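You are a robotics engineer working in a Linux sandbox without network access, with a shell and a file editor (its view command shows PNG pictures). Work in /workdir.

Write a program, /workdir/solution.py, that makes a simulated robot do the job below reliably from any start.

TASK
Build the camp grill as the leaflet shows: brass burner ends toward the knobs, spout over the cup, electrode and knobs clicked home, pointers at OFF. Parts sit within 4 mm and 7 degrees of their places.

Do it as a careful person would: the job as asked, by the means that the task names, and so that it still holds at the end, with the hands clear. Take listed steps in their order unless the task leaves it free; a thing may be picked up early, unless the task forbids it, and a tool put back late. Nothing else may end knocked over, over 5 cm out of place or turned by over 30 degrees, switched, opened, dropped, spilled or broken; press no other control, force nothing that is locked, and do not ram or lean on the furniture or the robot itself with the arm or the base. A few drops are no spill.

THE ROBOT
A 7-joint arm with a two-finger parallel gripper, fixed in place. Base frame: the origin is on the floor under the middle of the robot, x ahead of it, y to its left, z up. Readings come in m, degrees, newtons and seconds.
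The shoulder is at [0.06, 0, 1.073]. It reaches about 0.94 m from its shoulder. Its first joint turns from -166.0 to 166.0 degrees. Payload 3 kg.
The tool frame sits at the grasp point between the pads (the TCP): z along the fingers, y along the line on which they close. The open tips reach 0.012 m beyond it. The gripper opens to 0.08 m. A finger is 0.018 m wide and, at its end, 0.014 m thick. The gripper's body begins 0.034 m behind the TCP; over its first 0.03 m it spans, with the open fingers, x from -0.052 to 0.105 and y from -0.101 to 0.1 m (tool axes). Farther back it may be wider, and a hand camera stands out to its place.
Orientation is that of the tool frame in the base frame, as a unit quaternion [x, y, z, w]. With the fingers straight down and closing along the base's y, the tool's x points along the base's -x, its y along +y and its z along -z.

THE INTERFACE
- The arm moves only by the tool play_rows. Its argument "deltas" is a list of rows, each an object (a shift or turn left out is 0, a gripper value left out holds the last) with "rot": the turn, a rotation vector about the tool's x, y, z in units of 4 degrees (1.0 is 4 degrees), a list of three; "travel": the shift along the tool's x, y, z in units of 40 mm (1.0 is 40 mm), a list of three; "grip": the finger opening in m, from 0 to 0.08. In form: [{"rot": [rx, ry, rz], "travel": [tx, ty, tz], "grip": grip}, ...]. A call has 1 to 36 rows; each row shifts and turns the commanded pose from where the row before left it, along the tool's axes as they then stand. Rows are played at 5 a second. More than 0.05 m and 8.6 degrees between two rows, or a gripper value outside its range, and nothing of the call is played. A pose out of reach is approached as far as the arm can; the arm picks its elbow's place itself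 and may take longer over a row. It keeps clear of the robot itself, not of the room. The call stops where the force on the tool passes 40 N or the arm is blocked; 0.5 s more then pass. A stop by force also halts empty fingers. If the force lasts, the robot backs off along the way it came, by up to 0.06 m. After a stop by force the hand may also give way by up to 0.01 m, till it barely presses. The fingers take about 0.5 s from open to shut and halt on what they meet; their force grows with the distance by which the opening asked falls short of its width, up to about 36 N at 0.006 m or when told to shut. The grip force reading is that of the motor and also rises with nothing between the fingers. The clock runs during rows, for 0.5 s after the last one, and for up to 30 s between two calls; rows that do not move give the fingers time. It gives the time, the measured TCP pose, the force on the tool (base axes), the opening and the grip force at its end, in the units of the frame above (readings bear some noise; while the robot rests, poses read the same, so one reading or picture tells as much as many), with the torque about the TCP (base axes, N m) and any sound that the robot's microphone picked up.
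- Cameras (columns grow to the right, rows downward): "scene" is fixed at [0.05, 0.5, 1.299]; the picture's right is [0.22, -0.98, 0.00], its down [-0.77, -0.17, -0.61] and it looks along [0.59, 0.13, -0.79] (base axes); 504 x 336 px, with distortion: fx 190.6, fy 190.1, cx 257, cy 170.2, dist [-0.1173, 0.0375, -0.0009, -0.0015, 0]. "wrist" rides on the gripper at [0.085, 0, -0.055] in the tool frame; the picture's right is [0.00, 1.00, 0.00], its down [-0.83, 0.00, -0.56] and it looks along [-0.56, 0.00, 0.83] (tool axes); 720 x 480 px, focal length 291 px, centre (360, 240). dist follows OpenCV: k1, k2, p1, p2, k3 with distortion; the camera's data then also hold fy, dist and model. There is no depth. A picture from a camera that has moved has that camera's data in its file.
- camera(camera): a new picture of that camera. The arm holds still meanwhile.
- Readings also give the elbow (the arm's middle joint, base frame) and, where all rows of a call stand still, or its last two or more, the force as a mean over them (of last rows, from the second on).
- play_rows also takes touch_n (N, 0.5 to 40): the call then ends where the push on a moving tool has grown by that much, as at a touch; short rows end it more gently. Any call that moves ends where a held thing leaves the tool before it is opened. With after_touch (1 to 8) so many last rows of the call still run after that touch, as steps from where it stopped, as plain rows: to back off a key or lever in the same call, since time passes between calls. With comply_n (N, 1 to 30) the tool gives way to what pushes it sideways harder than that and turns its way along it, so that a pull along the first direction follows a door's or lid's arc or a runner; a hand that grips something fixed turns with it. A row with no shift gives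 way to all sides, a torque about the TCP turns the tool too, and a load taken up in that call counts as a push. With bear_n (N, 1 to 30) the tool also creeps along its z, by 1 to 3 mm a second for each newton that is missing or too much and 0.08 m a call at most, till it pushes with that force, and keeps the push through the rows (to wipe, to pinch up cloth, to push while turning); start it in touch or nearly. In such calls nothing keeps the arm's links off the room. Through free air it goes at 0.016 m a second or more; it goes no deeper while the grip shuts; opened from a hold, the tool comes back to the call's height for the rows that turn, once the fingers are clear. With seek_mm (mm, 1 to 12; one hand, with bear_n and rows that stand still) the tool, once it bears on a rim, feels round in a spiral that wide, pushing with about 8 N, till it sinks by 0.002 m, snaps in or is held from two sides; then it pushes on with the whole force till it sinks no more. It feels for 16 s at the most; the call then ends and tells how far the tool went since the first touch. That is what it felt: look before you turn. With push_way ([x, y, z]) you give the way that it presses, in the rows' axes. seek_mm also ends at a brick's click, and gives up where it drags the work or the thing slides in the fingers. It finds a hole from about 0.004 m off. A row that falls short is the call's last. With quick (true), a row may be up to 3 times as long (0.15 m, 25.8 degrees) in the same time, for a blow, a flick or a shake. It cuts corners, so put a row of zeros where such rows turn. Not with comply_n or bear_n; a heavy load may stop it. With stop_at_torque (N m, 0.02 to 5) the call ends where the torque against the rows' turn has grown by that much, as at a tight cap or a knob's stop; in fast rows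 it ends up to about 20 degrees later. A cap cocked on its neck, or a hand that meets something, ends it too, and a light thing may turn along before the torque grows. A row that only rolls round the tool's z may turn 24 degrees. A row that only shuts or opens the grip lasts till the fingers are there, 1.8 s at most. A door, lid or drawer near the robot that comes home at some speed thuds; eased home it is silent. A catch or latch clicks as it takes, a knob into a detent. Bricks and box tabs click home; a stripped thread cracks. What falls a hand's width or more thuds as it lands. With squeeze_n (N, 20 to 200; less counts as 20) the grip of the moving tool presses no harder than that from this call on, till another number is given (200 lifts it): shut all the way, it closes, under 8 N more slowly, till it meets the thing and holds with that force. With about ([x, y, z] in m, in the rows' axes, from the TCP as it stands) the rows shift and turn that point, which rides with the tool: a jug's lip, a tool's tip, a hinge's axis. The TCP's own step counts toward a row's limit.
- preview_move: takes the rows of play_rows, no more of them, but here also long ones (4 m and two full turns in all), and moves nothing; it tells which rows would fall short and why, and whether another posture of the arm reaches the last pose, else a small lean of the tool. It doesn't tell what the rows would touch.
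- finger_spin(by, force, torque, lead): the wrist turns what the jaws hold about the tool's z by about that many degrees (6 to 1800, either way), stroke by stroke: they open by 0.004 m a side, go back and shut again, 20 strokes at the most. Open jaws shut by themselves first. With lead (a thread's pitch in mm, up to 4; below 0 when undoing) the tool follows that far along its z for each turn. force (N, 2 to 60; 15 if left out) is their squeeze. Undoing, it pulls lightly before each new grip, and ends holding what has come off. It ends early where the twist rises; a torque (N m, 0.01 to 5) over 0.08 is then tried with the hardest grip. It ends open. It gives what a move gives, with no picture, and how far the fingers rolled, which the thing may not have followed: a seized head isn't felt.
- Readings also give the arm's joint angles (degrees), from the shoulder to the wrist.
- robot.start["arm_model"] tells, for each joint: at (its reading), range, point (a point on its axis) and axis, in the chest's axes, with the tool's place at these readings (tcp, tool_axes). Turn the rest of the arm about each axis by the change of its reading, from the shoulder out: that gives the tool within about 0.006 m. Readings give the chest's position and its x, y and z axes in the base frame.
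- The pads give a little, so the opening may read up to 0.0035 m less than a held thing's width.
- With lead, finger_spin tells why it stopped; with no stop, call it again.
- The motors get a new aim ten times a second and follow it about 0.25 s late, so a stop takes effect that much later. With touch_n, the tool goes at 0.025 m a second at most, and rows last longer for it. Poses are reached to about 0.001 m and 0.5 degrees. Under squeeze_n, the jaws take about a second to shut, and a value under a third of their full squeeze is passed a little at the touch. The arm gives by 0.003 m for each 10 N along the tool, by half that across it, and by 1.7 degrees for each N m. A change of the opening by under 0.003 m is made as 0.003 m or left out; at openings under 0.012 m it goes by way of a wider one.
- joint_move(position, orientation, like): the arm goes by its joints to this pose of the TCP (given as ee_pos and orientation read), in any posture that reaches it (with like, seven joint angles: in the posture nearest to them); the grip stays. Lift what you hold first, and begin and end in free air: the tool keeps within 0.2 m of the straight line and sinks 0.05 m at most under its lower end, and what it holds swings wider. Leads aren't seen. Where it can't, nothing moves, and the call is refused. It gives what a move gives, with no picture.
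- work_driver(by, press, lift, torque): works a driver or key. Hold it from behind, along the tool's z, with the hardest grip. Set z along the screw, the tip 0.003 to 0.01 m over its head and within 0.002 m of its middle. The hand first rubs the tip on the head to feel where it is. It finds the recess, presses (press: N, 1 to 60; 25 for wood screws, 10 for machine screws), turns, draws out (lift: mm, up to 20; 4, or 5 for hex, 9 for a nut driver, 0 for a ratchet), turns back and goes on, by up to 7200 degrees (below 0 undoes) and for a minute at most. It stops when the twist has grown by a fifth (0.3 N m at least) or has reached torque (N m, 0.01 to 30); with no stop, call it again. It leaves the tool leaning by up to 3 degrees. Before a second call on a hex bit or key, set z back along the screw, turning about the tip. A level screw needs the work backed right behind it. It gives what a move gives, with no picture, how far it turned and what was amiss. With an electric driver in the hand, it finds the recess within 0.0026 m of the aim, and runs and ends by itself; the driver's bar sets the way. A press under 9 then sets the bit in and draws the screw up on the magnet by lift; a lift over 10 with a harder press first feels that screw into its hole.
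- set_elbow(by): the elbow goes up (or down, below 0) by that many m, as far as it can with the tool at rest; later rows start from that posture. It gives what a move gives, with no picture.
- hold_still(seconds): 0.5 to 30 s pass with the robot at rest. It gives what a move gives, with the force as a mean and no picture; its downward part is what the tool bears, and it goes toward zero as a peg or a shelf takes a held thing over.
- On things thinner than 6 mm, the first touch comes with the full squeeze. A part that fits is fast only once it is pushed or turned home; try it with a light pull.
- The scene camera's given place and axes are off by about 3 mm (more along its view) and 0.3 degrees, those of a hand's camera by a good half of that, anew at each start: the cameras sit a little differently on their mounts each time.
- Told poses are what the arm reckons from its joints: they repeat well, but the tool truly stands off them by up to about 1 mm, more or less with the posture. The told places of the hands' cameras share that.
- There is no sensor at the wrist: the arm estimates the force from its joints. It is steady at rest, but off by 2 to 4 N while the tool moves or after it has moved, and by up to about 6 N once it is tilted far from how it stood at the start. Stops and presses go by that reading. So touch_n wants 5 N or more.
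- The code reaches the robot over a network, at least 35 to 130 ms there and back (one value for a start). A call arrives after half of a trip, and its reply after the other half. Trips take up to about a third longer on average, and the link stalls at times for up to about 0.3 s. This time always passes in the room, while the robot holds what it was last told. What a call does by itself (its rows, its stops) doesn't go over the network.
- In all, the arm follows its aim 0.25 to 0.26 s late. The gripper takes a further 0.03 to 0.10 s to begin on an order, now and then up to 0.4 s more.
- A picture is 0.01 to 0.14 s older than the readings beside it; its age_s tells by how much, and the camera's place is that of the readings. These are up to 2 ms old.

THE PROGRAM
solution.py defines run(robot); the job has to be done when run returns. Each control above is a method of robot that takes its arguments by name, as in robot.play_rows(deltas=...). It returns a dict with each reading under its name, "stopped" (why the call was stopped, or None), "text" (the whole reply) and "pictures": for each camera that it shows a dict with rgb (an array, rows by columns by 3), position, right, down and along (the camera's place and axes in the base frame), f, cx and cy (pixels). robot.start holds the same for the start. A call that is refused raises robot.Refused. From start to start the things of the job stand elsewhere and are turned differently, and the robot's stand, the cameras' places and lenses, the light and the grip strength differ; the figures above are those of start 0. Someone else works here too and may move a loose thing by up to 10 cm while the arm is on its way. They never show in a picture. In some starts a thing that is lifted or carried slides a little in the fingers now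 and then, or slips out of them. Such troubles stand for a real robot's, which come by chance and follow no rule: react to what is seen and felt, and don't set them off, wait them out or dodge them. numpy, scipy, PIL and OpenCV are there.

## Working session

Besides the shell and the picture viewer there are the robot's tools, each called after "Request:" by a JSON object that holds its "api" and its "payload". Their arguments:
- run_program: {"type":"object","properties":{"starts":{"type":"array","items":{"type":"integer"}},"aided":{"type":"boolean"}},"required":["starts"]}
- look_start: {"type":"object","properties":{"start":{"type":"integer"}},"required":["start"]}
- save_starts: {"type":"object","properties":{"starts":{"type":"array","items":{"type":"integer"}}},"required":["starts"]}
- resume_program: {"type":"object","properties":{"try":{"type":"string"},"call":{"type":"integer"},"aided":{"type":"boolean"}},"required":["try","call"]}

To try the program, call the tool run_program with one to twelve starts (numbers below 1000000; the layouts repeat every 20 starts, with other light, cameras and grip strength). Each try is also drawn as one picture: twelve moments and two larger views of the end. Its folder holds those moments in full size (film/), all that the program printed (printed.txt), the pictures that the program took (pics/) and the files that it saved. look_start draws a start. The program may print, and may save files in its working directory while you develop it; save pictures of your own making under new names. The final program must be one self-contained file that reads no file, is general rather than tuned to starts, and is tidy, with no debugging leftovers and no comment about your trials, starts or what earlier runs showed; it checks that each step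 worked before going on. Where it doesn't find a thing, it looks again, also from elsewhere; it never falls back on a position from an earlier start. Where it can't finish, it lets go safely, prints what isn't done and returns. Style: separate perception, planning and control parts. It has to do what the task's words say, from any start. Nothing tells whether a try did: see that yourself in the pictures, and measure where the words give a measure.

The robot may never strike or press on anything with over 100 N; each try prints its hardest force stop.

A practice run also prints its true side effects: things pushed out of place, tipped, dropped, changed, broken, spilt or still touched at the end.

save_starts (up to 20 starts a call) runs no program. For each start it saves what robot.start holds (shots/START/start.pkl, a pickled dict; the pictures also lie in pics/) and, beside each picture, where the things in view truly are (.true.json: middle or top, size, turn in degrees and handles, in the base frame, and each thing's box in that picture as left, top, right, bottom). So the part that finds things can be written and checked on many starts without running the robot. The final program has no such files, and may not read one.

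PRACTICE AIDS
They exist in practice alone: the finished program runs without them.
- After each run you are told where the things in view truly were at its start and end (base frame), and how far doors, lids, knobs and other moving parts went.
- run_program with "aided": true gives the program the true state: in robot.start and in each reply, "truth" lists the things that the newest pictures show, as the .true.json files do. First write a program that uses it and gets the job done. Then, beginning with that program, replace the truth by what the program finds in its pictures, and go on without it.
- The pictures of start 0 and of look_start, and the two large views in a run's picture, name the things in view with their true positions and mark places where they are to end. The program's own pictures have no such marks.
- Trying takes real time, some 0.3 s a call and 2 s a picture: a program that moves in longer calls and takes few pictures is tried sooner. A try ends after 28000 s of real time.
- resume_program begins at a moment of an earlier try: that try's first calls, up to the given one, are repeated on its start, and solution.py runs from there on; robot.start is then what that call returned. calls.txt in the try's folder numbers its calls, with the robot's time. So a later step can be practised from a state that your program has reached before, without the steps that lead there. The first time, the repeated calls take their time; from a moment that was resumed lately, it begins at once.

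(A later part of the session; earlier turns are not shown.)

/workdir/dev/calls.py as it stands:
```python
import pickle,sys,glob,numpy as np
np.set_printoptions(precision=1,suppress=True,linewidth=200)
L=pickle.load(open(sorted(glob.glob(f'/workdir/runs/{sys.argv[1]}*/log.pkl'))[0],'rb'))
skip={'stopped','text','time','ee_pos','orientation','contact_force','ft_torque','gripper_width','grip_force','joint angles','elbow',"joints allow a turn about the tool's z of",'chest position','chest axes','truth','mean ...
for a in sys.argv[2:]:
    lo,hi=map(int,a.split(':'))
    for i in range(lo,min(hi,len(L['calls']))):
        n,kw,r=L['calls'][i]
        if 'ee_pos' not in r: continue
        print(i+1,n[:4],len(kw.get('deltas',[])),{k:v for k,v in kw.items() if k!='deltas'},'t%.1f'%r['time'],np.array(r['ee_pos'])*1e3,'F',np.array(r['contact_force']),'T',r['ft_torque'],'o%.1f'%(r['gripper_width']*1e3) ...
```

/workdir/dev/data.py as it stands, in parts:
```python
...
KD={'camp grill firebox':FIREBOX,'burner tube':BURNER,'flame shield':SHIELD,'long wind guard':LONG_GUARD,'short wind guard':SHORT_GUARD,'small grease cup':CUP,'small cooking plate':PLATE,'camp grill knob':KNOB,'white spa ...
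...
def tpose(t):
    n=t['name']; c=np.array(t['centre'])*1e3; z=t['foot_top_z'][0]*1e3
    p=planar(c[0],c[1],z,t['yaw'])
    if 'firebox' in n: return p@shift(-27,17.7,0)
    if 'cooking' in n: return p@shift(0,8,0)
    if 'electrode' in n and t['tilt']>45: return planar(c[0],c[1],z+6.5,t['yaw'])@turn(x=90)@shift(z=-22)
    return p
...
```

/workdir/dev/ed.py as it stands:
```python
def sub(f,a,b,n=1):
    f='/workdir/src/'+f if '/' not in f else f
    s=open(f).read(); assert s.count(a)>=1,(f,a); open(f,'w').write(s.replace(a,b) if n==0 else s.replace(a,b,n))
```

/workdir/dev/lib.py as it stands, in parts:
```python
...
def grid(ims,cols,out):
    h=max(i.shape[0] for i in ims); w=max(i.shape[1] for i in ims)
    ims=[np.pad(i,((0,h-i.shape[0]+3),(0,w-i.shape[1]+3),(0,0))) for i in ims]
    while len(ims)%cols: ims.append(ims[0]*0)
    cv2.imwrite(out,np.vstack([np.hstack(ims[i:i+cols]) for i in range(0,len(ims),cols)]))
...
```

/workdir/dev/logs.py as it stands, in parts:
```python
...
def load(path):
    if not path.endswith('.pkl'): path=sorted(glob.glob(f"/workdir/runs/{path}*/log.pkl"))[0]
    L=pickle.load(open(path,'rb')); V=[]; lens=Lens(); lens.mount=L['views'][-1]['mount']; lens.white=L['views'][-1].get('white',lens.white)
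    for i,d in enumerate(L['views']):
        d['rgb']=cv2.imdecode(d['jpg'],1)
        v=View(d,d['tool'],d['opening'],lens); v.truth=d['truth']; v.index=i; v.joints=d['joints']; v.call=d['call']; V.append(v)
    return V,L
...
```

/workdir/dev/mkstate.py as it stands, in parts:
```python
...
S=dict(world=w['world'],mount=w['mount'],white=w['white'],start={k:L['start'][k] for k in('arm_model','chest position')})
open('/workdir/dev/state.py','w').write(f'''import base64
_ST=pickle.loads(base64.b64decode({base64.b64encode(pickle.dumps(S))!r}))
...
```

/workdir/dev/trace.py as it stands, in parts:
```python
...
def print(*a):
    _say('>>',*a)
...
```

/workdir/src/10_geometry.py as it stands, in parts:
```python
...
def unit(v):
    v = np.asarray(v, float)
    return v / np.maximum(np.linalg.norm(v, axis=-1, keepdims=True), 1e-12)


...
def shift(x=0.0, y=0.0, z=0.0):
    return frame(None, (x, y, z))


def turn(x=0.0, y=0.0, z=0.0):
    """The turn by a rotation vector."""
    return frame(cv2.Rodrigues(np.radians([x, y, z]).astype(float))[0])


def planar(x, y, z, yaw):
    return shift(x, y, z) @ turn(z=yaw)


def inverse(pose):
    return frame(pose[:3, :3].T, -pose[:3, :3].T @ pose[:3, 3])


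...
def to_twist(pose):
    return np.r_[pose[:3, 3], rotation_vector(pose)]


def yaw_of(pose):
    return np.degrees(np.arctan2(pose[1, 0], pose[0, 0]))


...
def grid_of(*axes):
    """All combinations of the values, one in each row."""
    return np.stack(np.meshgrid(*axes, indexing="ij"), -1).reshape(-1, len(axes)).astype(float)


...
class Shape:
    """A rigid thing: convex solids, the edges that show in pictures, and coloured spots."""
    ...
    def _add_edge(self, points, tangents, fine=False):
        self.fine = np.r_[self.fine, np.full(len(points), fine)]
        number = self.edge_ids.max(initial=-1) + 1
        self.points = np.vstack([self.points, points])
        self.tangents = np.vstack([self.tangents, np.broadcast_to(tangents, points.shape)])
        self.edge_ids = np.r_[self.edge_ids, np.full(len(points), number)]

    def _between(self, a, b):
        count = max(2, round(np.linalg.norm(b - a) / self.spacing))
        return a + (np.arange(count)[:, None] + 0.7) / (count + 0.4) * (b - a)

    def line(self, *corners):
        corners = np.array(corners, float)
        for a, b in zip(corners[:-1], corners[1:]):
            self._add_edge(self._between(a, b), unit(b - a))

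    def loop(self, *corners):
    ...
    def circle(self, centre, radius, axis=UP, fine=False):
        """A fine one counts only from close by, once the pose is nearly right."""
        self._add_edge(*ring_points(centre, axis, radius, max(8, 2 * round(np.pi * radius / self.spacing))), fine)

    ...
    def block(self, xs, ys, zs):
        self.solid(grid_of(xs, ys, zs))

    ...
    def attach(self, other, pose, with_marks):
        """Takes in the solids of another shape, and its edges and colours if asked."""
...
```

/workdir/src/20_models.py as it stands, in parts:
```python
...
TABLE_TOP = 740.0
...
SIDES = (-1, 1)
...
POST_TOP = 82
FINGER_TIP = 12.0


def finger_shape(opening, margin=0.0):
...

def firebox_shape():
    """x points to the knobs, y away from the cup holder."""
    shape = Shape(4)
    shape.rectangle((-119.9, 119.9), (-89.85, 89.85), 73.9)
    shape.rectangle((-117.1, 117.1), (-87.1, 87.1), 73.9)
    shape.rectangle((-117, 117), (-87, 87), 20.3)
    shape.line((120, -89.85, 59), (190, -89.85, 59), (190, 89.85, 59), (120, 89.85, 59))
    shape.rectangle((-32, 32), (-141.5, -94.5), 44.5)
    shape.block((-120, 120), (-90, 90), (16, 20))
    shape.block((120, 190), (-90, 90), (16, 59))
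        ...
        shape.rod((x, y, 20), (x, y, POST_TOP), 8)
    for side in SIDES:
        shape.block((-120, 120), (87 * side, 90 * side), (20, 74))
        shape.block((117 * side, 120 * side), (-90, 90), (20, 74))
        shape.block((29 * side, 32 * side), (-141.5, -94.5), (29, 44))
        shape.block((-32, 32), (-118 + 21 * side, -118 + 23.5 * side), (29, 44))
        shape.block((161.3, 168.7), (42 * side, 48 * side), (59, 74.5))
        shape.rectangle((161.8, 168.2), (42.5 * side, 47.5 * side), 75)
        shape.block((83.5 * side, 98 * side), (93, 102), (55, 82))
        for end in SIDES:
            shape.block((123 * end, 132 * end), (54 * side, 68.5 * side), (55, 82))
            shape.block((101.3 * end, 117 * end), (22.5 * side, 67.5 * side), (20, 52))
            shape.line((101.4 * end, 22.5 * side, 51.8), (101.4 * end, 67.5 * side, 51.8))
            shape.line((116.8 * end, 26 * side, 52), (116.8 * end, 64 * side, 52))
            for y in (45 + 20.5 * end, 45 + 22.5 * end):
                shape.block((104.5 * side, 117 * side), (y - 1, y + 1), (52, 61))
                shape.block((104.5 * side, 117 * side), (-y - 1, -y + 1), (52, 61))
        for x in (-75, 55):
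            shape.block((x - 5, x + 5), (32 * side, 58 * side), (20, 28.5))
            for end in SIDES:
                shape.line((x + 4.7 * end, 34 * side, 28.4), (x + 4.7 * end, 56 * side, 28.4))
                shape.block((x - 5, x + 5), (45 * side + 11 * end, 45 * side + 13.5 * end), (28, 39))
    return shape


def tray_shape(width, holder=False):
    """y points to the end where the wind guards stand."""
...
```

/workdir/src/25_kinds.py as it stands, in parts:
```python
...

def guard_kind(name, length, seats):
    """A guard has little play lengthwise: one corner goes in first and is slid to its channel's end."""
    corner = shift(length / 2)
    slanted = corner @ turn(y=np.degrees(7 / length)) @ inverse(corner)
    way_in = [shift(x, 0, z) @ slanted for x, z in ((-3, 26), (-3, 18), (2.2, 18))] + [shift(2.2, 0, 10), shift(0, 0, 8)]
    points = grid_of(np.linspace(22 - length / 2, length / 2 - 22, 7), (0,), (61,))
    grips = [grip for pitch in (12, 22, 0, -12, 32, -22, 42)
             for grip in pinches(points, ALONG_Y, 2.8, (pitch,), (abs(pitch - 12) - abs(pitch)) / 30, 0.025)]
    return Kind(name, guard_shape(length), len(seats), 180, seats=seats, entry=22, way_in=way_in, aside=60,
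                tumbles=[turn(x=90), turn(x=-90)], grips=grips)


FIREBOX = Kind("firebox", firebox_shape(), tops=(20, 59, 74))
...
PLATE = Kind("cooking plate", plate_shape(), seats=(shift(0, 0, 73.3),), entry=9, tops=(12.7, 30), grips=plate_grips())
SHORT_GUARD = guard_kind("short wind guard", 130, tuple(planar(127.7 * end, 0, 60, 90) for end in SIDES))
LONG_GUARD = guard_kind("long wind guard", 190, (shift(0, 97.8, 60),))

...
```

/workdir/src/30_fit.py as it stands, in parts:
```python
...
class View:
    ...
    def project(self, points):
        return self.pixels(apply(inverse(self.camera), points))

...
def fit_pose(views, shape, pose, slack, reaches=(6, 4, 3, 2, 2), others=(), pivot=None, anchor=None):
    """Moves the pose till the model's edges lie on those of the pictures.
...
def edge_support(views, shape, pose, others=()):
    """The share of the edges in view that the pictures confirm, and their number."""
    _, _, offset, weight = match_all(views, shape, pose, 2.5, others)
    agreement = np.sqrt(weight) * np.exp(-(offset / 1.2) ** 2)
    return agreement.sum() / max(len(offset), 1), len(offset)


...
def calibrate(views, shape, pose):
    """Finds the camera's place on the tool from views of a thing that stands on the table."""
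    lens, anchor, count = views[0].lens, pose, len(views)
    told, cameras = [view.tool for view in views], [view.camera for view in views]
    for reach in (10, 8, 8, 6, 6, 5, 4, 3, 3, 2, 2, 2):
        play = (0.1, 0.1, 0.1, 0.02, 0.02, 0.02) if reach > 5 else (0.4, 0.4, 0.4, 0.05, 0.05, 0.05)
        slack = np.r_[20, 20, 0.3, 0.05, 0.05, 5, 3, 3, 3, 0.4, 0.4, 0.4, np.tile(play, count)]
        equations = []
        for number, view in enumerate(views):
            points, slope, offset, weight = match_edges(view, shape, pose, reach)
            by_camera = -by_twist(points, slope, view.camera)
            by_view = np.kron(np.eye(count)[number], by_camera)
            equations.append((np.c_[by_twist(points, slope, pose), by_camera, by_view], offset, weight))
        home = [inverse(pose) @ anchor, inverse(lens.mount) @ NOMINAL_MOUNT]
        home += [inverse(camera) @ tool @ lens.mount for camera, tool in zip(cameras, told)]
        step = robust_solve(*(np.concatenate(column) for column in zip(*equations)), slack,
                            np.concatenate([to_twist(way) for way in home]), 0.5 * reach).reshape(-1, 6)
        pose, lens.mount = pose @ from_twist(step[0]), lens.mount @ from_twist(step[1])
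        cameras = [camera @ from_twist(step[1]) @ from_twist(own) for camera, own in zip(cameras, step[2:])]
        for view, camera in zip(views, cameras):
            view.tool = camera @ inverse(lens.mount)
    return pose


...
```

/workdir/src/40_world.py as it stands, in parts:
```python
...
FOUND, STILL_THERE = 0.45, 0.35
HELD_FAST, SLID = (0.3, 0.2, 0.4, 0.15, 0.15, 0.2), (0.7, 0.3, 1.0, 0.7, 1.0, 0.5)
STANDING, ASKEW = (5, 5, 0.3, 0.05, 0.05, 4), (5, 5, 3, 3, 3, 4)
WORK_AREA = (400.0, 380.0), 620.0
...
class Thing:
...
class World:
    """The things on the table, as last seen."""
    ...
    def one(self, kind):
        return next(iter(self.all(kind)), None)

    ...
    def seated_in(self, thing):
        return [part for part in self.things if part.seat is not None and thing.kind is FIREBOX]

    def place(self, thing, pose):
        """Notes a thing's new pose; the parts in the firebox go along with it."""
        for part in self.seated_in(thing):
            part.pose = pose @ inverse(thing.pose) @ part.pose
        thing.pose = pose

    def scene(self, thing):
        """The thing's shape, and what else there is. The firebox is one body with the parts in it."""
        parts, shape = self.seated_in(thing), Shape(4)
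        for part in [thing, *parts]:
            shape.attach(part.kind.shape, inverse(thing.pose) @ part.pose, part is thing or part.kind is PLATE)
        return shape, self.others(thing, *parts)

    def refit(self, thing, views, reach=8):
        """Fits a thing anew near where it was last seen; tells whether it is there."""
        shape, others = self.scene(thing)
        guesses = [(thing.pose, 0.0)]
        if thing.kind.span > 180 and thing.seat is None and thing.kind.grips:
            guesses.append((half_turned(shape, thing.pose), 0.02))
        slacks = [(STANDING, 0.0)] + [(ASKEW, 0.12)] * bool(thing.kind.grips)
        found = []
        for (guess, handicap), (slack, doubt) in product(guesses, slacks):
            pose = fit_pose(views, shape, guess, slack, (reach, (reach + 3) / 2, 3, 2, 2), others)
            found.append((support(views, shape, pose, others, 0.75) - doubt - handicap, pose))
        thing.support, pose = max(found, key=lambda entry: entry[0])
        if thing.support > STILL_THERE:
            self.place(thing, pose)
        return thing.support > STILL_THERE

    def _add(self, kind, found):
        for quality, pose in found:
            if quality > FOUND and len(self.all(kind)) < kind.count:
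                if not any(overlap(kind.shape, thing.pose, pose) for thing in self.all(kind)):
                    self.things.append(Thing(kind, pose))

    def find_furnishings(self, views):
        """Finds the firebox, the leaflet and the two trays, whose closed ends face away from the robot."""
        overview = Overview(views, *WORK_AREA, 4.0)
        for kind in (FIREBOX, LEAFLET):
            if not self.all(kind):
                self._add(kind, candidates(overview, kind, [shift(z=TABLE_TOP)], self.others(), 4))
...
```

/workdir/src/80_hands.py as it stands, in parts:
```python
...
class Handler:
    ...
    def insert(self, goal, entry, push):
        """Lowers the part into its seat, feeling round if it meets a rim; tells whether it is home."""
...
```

View /workdir/tmp/a.png

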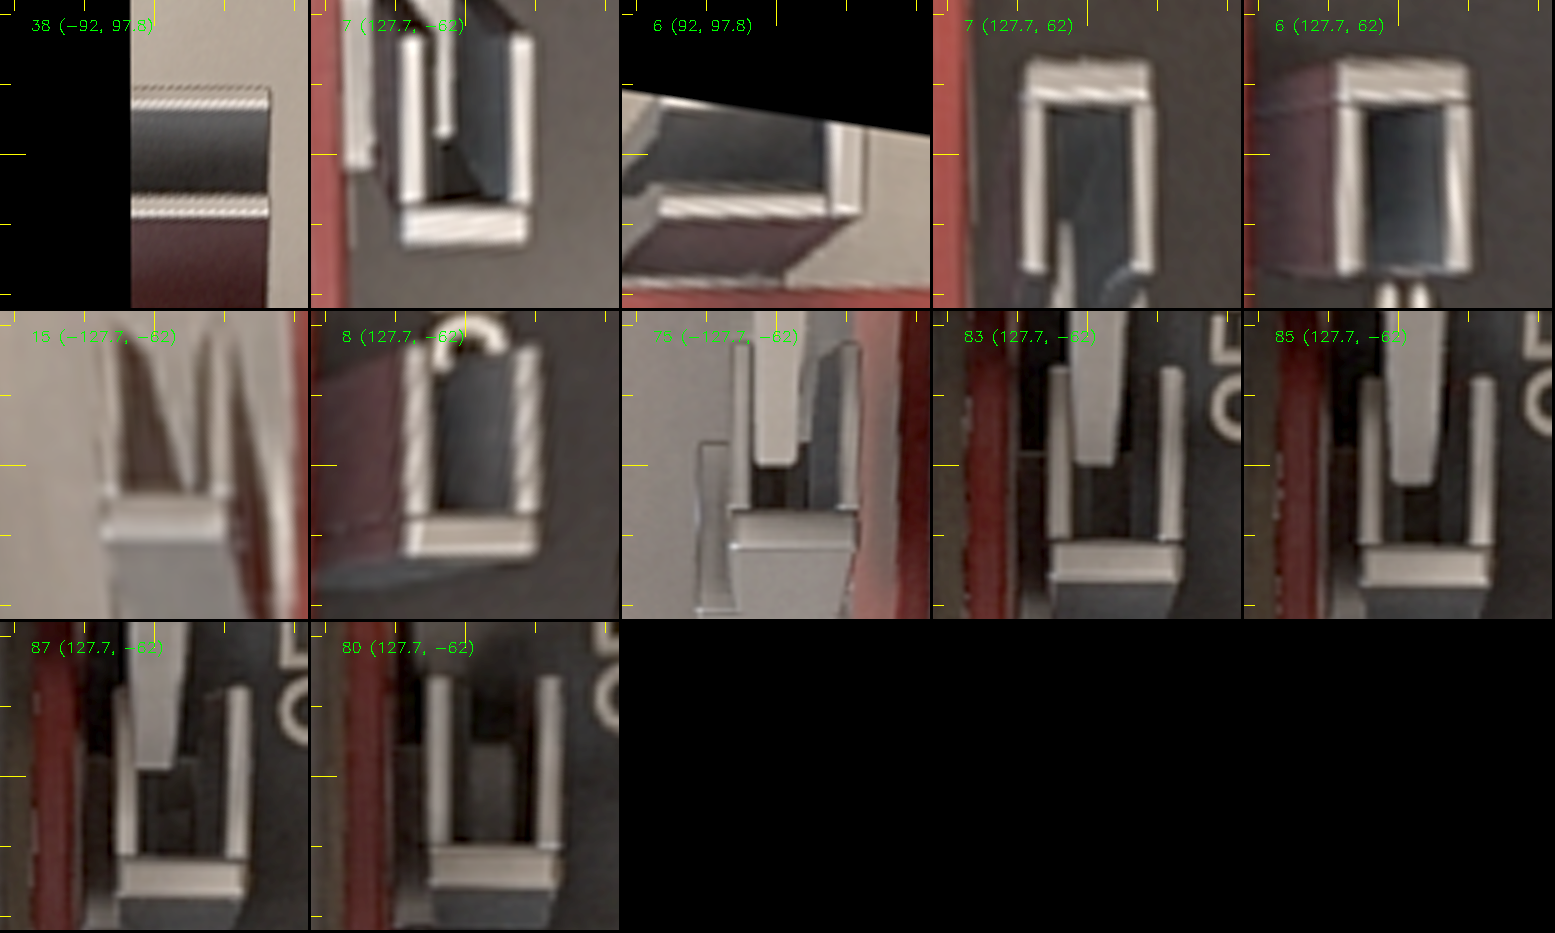

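```bash
cd /workdir; cat > tmp/k1.py <<'E'
import sys; sys.path.insert(0,'dev')
from data import *
V,L=load('020_start12'); ims=[]
for i in (87,88,89,92,95):
    v=V[i]; c=v.project(np.array([426.,291,814])).astype(int)
    im=np.clip(v.rgb*v.gain,0,255)[...,::-1]; im=(255*(im/255.)**.6).astype(np.uint8); im=np.pad(im,((60,60),(60,60),(0,0)))[c[1]:c[1]+120,c[0]:c[0]+120]
    ims.append(cv2.resize(im,None,fx=2.6,fy=2.6,interpolation=cv2.INTER_CUBIC))
grid(ims,5,'tmp/a.png')
E
python3 tmp/k1.py; grep -n "RECOVER" runs/020_start12/trace.txt | head -3 | cut -c1-250; cd dev; python3 calls.py 020_start12 303:309 | cut -c1-260
```

```text
165:[308|v53] RECOVER a part slipped from the fingers knob [454.7 320.4 881.2] stopped in row 4: the held thing left the tool; the commanded pose is now the measured one
222:[385|v68] RECOVER no knob was found None [391.8 255.8 883.9] None
257:[425|v77] RECOVER no knob was found None [ 391.4  330.2 1003.7] None
304 play 36 {} t409.1 [455.3 318.5 877.4] F [-0.7  1.1  0.3] T [-0.23, -0.06, -0.1] o10.9 g 23.0  
305 hold 0 {'seconds': 0.5} t410.1 [455.1 318.8 877.4] F [-0.7  1.1  0.4] T [-0.23, -0.06, -0.09] o10.9 g 23.1  
308 play 4 {} t411.5 [454.7 320.4 881.2] F [-0.3  0.6 -0.1] T [0.02, -0.11, 0.09] o0.0 g 18.3 stopped in row 4: the held thing left the tool; the commanded pose is now the measured one {'stopped in row 4': 'the held thing left the tool; the commanded pose is n
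309 play 1 {} t412.5 [454.7 320.4 881.2] F [-0.4  0.8  0. ] T [0.01, -0.12, 0.09] o3.9 g 0.0  Traceback (most recent call last):
  File "/workdir/tmp/k1.py", line 7, in <module>
    ims.append(cv2.resize(im,None,fx=2.6,fy=2.6,interpolation=cv2.INTER_CUBIC))
               ~~~~~~~~~~^^^^^^^^^^^^^^^^^^^^^^^^^^^^^^^^^^^^^^^^^^^^^^^^^^^^^
cv2.error: OpenCV(4.12.0) /io/opencv/modules/imgproc/src/resize.cpp:4208: error: (-215:Assertion failed) !ssize.empty() in function 'resize'
```

View /workdir/tmp/a.png

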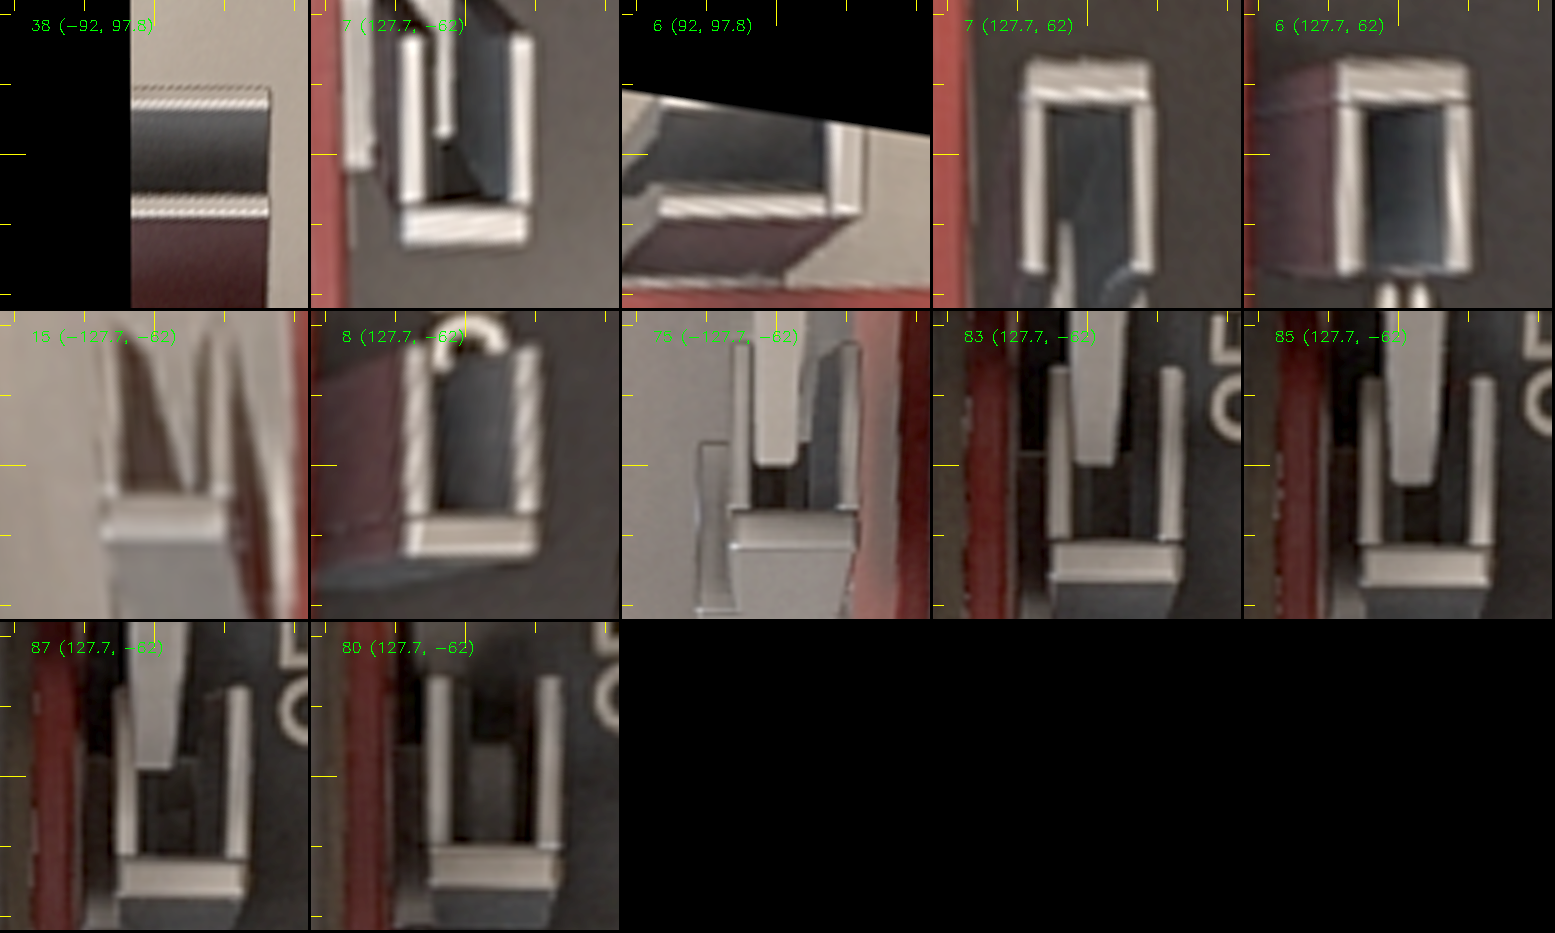

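```bash
cd /workdir; sed -i 's/for i in (87,88,89,92,95):/for i in (53,54,55,56,87):/; s/; c=v.project(np.array(\[426.,291,814\])).astype(int)/; c=np.clip(v.project(np.array([426.,291,814]) if i>53 else v.tool[:3,3]).astype(int),0,(719,479))/' tmp/k1.py; python3 tmp/k1.py; sed -n 150,166p runs/020_start12/trace.txt | cut -c1-200
```

```text
[284|v49] >> grease cup in place
[284|v49] seat grease cup [-0.4 -0.8  0.4]
[285|v49] plan knob ('0.3', np.int64(25), array([ 0. ,  0. , 31.8]), 'h134', 'p0', None)
[287|v49] q [ 86  26  18 115 -12  41 -22]
[289|v50] refit knob 0.81 [ 0.2  0.6  0.1 -0.  -0.   1.9] z744.1
[289|v50] plan knob ('0.3', np.int64(25), array([ 0. ,  0. , 31.8]), 'h136', 'p0', None)
[291|v50] q [ 88  34  16 114 -17  34 -20]
[293|v51] refit knob 0.80 [ 0.1  0.1  0.2 -0.  -0.   0.1] z744.3
[296|v51] sink 6 err [0.3 0.3 6.9] [-0.3 -0.   0.1] F [-1.7  0.5  0.9] None
[297|v51] sink 0 err [-0.2 -0.3 -0.5] [ 0.1 -0.1 -0.3] F [-1.3  0.7 -0.6] None
[302|v52] hold 0.73 [-0.2  0.  -0.  -0.   0.  -0. ] o11.2 F [-1.1  0.1 -0.7]
[304|v52] q [ 38  12   1 136   0  32 -96]
[306|v53] hold 0.44 [1.3 0.1 4.3 0.3 1.4 0.1] o10.9 F [-0.7  1.1  0.4]
[306|v53] refit firebox 0.82 [-0.4 -0.   0.4 -0.   0.  -0. ] z740.3
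[308|v53] >> a part slipped from the fingers
[308|v53] RECOVER a part slipped from the fingers knob [454.7 320.4 881.2] stopped in row 4: the held thing left the tool; the commanded pose is now the measured one
[313|v53] q [ 44  16  -5 122   2  54  -1]
```

View /workdir/tmp/a.png

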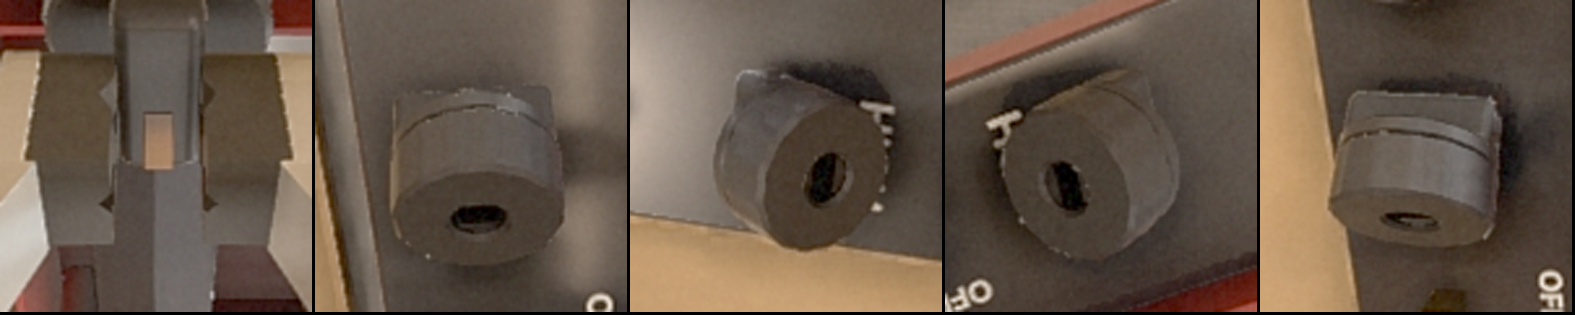

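```bash
cd /workdir/dev; cat ed.py; cat > /tmp/ed1.py <<'E'
import sys; sys.path.insert(0,'/workdir/dev')
from ed import sub
sub('30_fit.py','''    lens, anchor, count = views[0].lens, pose, len(views)
''','''    lens, count = views[0].lens, len(views)
    anchor = planar(*pose[:2, 3], TABLE_TOP, yaw_of(pose))
''')
sub('10_geometry.py','''    def line(self, *corners):
        corners = np.array(corners, float)
        for a, b in zip(corners[:-1], corners[1:]):
            self._add_edge(self._between(a, b), unit(b - a))
''','''    def line(self, *corners, fine=False):
        """A fine edge counts only from close by, once the pose is nearly right."""
        corners = np.array(corners, float)
        for a, b in zip(corners[:-1], corners[1:]):
            self._add_edge(self._between(a, b), unit(b - a), fine)
''')
sub('10_geometry.py','''        """A fine one counts only from close by, once the pose is nearly right."""
        self._add_edge(*ring''','''        self._add_edge(*ring''')
sub('20_models.py','''FINGER_TIP = 12.0
''','''FINGER_TIP = 12.0
GUARD_SEATS = {130: [planar(127.8 * end, 0, 60, 90) for end in SIDES], 190: [shift(0, 97.8, 60)]}     # by length
''')
sub('20_models.py','''def firebox_shape():
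''','''def channel_shape():
    """The guide for one end of a wind guard; the origin is at the guard's lower corner."""
    shape = Shape(1.2)
    shape.block((-11.3, 3.4), (-4.6, 4.6), (-5, 22))
    shape.line((-11, -4.6, 22), (3.4, -4.6, 22), (3.4, 4.6, 22), (-11, 4.6, 22))
    shape.line((-11, -3.05, 22), (0.55, -3.05, 22), (0.55, 3.05, 22), (-11, 3.05, 22), fine=True)
    return shape


def firebox_shape():
''')
sub('20_models.py','''        shape.block((83.5 * side, 98 * side), (93, 102), (55, 82))
''','')
sub('20_models.py','''            shape.block((123 * end, 132 * end), (54 * side, 68.5 * side), (55, 82))
''','')
sub('20_models.py','''(28, 39))
    return shape''','''(28, 39))
    for length, seats in GUARD_SEATS.items():
        for seat, angle in product(seats, (0, 180)):
            shape.attach(channel_shape(), seat @ turn(z=angle) @ shift(length / 2), True)
    return shape''')
sub('25_kinds.py','def guard_kind(name, length, seats):','def guard_kind(name, length):')
sub('25_kinds.py','''    corner = shift(length / 2)
''','''    seats, corner = GUARD_SEATS[length], shift(length / 2)
''')
sub('25_kinds.py',', 130, tuple(planar(127.7 * end, 0, 60, 90) for end in SIDES))',', 130)')
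sub('25_kinds.py',', 190, (shift(0, 97.8, 60),))',', 190)')
sub('40_world.py','''    def scene(self, thing):
        """The thing's shape, and what else there is. The firebox is one body with the parts in it."""
        parts, shape = self.seated_in(thing), Shape(4)
        for part in [thing, *parts]:
            shape.attach(part.kind.shape, inverse(thing.pose) @ part.pose, part is thing or part.kind is PLATE)
''','''    def scene(self, thing, marked=(PLATE,)):
        """The thing's shape, and what else there is. The firebox is one body with the parts in it."""
        parts, shape = self.seated_in(thing), Shape(4)
        for part in [thing, *parts]:
            shape.attach(part.kind.shape, inverse(thing.pose) @ part.pose, part is thing or part.kind in marked)
''')
sub('40_world.py','''            self.place(thing, pose)
        return thing.support > STILL_THERE
''','''            self.place(thing, pose)
            if any(part.kind is PLATE for part in self.seated_in(thing)):
                self._fit_under_plate(thing, views)
        return thing.support > STILL_THERE

    def _fit_under_plate(self, firebox, views):
        """The plate has play on its posts, so in the end only the firebox's own edges count."""
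        (shape, others), plate = self.scene(firebox, ()), self.one(PLATE)
        poses = [fit_pose(views, shape, firebox.pose @ shift(x, y), PLAY, (3, 2, 2), others, anchor=firebox.pose)
                 for x, y in grid_of((0, -2, 2), (0, -2, 2))]
        plate_pose = plate.pose
        self.place(firebox, max(poses, key=lambda pose: edge_support(views, shape, pose, others)[0]))
        plate.pose = plate_pose
''')
sub('40_world.py','''STANDING, ASKEW = (5, 5, 0.3, 0.05, 0.05, 4), (5, 5, 3, 3, 3, 4)''','''STANDING, ASKEW, PLAY = (5, 5, 0.3, 0.05, 0.05, 4), (5, 5, 3, 3, 3, 4), (1, 1, 0.1, 0.03, 0.03, 0.3)''')
E
python3 /tmp/ed1.py; cd ..; cat > tmp/c2.py <<'E'
import sys; sys.path.insert(0,'dev')
from data import *
KN={k.name:k for k in KD.values()}
V,L=load(sys.argv[1])
for i in map(int,sys.argv[2:]):
    d=L['views'][i]; W=World(); W.things=[Thing(KN[n],p,s) for n,p,s in d['world']]; v=V[i]
    if 'load' in d: v.riders.append((KN[d['load'][0]].shape,d['load'][1]))
    f=W.one(FIREBOX); b=f.pose; t0=time.time(); W.refit(f,[v],4)
    tr=[t for w in V[i::-1] for t in w.truth if 'firebox' in t['name']][0]
    sh,o=W.scene(f,())
    print(i,'%.2f'%f.support,'own',np.array(edge_support([v],sh,f.pose,o)),to_twist(inverse(b)@f.pose),'abs',f.pose[:3,3],'%.2f'%yaw_of(f.pose),'vs truth',to_twist(inverse(tpose(tr))@f.pose)[[0,1,5]],'%.1fs'%(time.time()-t0))
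E
python3 tmp/c2.py 020_start1 66 67 68 69 70 74 75 76 80 81 82 83 84 85 86 87 94 95
```

```text
def sub(f,a,b,n=1):
    f='/workdir/src/'+f if '/' not in f else f
    s=open(f).read(); assert s.count(a)>=1,(f,a); open(f,'w').write(s.replace(a,b) if n==0 else s.replace(a,b,n))
66 0.00 own [0. 0.] [0. 0. 0. 0. 0. 0.] abs [439.05 400.04 740.35] -46.69 vs truth [-0.49 -0.2   0.31] 0.0s
67 0.00 own [0. 0.] [0. 0. 0. 0. 0. 0.] abs [439.05 400.04 740.35] -46.69 vs truth [-0.49 -0.2   0.31] 0.0s
68 0.70 own [  0.7 184. ] [ 0.27  0.96  0.01  0.   -0.    0.19] abs [439.93 400.5  740.36] -46.50 vs truth [-0.23  0.76  0.5 ] 0.0s
69 0.00 own [0. 0.] [0. 0. 0. 0. 0. 0.] abs [439.96 400.48 740.35] -46.52 vs truth [-0.19  0.77  0.48] 0.0s
70 0.47 own [ 0.73 65.  ] [-1.63 -0.35  0.03 -0.   -0.    0.42] abs [438.58 401.42 740.38] -46.09 vs truth [-1.82  0.4   0.91] 0.0s
74 0.60 own [  0.83 115.  ] [ 1.15 -1.29 -0.58 -0.03  0.08 -0.48] abs [438.45 399.7  739.82] -46.57 vs truth [-0.65 -0.87  0.43] 0.3s
75 0.52 own [  0.85 136.  ] [ 2.3  -0.47 -0.31 -0.01  0.04 -0.57] abs [438.69 399.51 739.71] -46.74 vs truth [-0.35 -0.83  0.26] 0.3s
76 0.52 own [  0.89 158.  ] [ 2.03 -1.16 -0.24 -0.    0.07 -0.58] abs [438.25 399.41 739.77] -46.75 vs truth [-0.57 -1.21  0.25] 0.3s
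80 0.73 own [  0.85 186.  ] [ 2.09 -1.25  0.02 -0.    0.04 -0.43] abs [438.45 399.45 739.68] -46.67 vs truth [-0.47 -1.04  0.33] 0.3s
81 0.51 own [  0.76 172.  ] [ 2.08  0.37  0.39  0.03  0.01 -0.29] abs [438.92 400.36 740.13] -46.58 vs truth [-0.81 -0.08  0.42] 0.3s
82 0.54 own [  0.8 188. ] [ 2.62  1.45 -0.06 -0.02  0.04 -0.49] abs [440.4  401.25 739.6 ] -46.75 vs truth [-0.45  1.62  0.25] 0.3s
83 0.45 own [  0.75 178.  ] [ 2.26 -1.2   0.18  0.01 -0.02 -0.2 ] abs [438.1  399.63 739.91] -46.47 vs truth [-0.84 -1.17  0.53] 0.3s
84 0.53 own [  0.78 189.  ] [ 2.68  0.03 -0.21 -0.02  0.02 -0.47] abs [439.34 400.27 739.57] -46.65 vs truth [-0.47  0.17  0.35] 0.3s
85 0.46 own [  0.65 226.  ] [ 2.01 -0.96 -0.04 -0.02  0.01 -0.  ] abs [438.03 399.8  739.69] -46.26 vs truth [-1.01 -1.11  0.74] 0.3s
86 0.71 own [  0.85 248.  ] [ 2.87 -1.18 -0.04 -0.01 -0.01 -0.55] abs [438.63 399.55 739.57] -46.66 vs truth [-0.42 -0.84  0.34] 0.3s
87 0.52 own [  0.68 229.  ] [ 1.94 -0.86  0.23 -0.01  0.01 -0.13] abs [438.41 400.22 739.71] -46.33 vs truth [-1.06 -0.55  0.67] 0.4s
94 0.51 own [  0.79 210.  ] [ 3.14 -1.38  0.19 -0.02 -0.03 -1.03] abs [439.34 399.32 740.01] -47.08 vs truth [ 0.92  0.26 -0.08] 0.3s
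95 0.47 own [  0.65 108.  ] [ 3.54 -1.8  -0.06 -0.03 -0.01 -0.33] abs [438.84 398.16 739.95] -46.70 vs truth [ 1.43 -0.91  0.3 ] 0.3s
```

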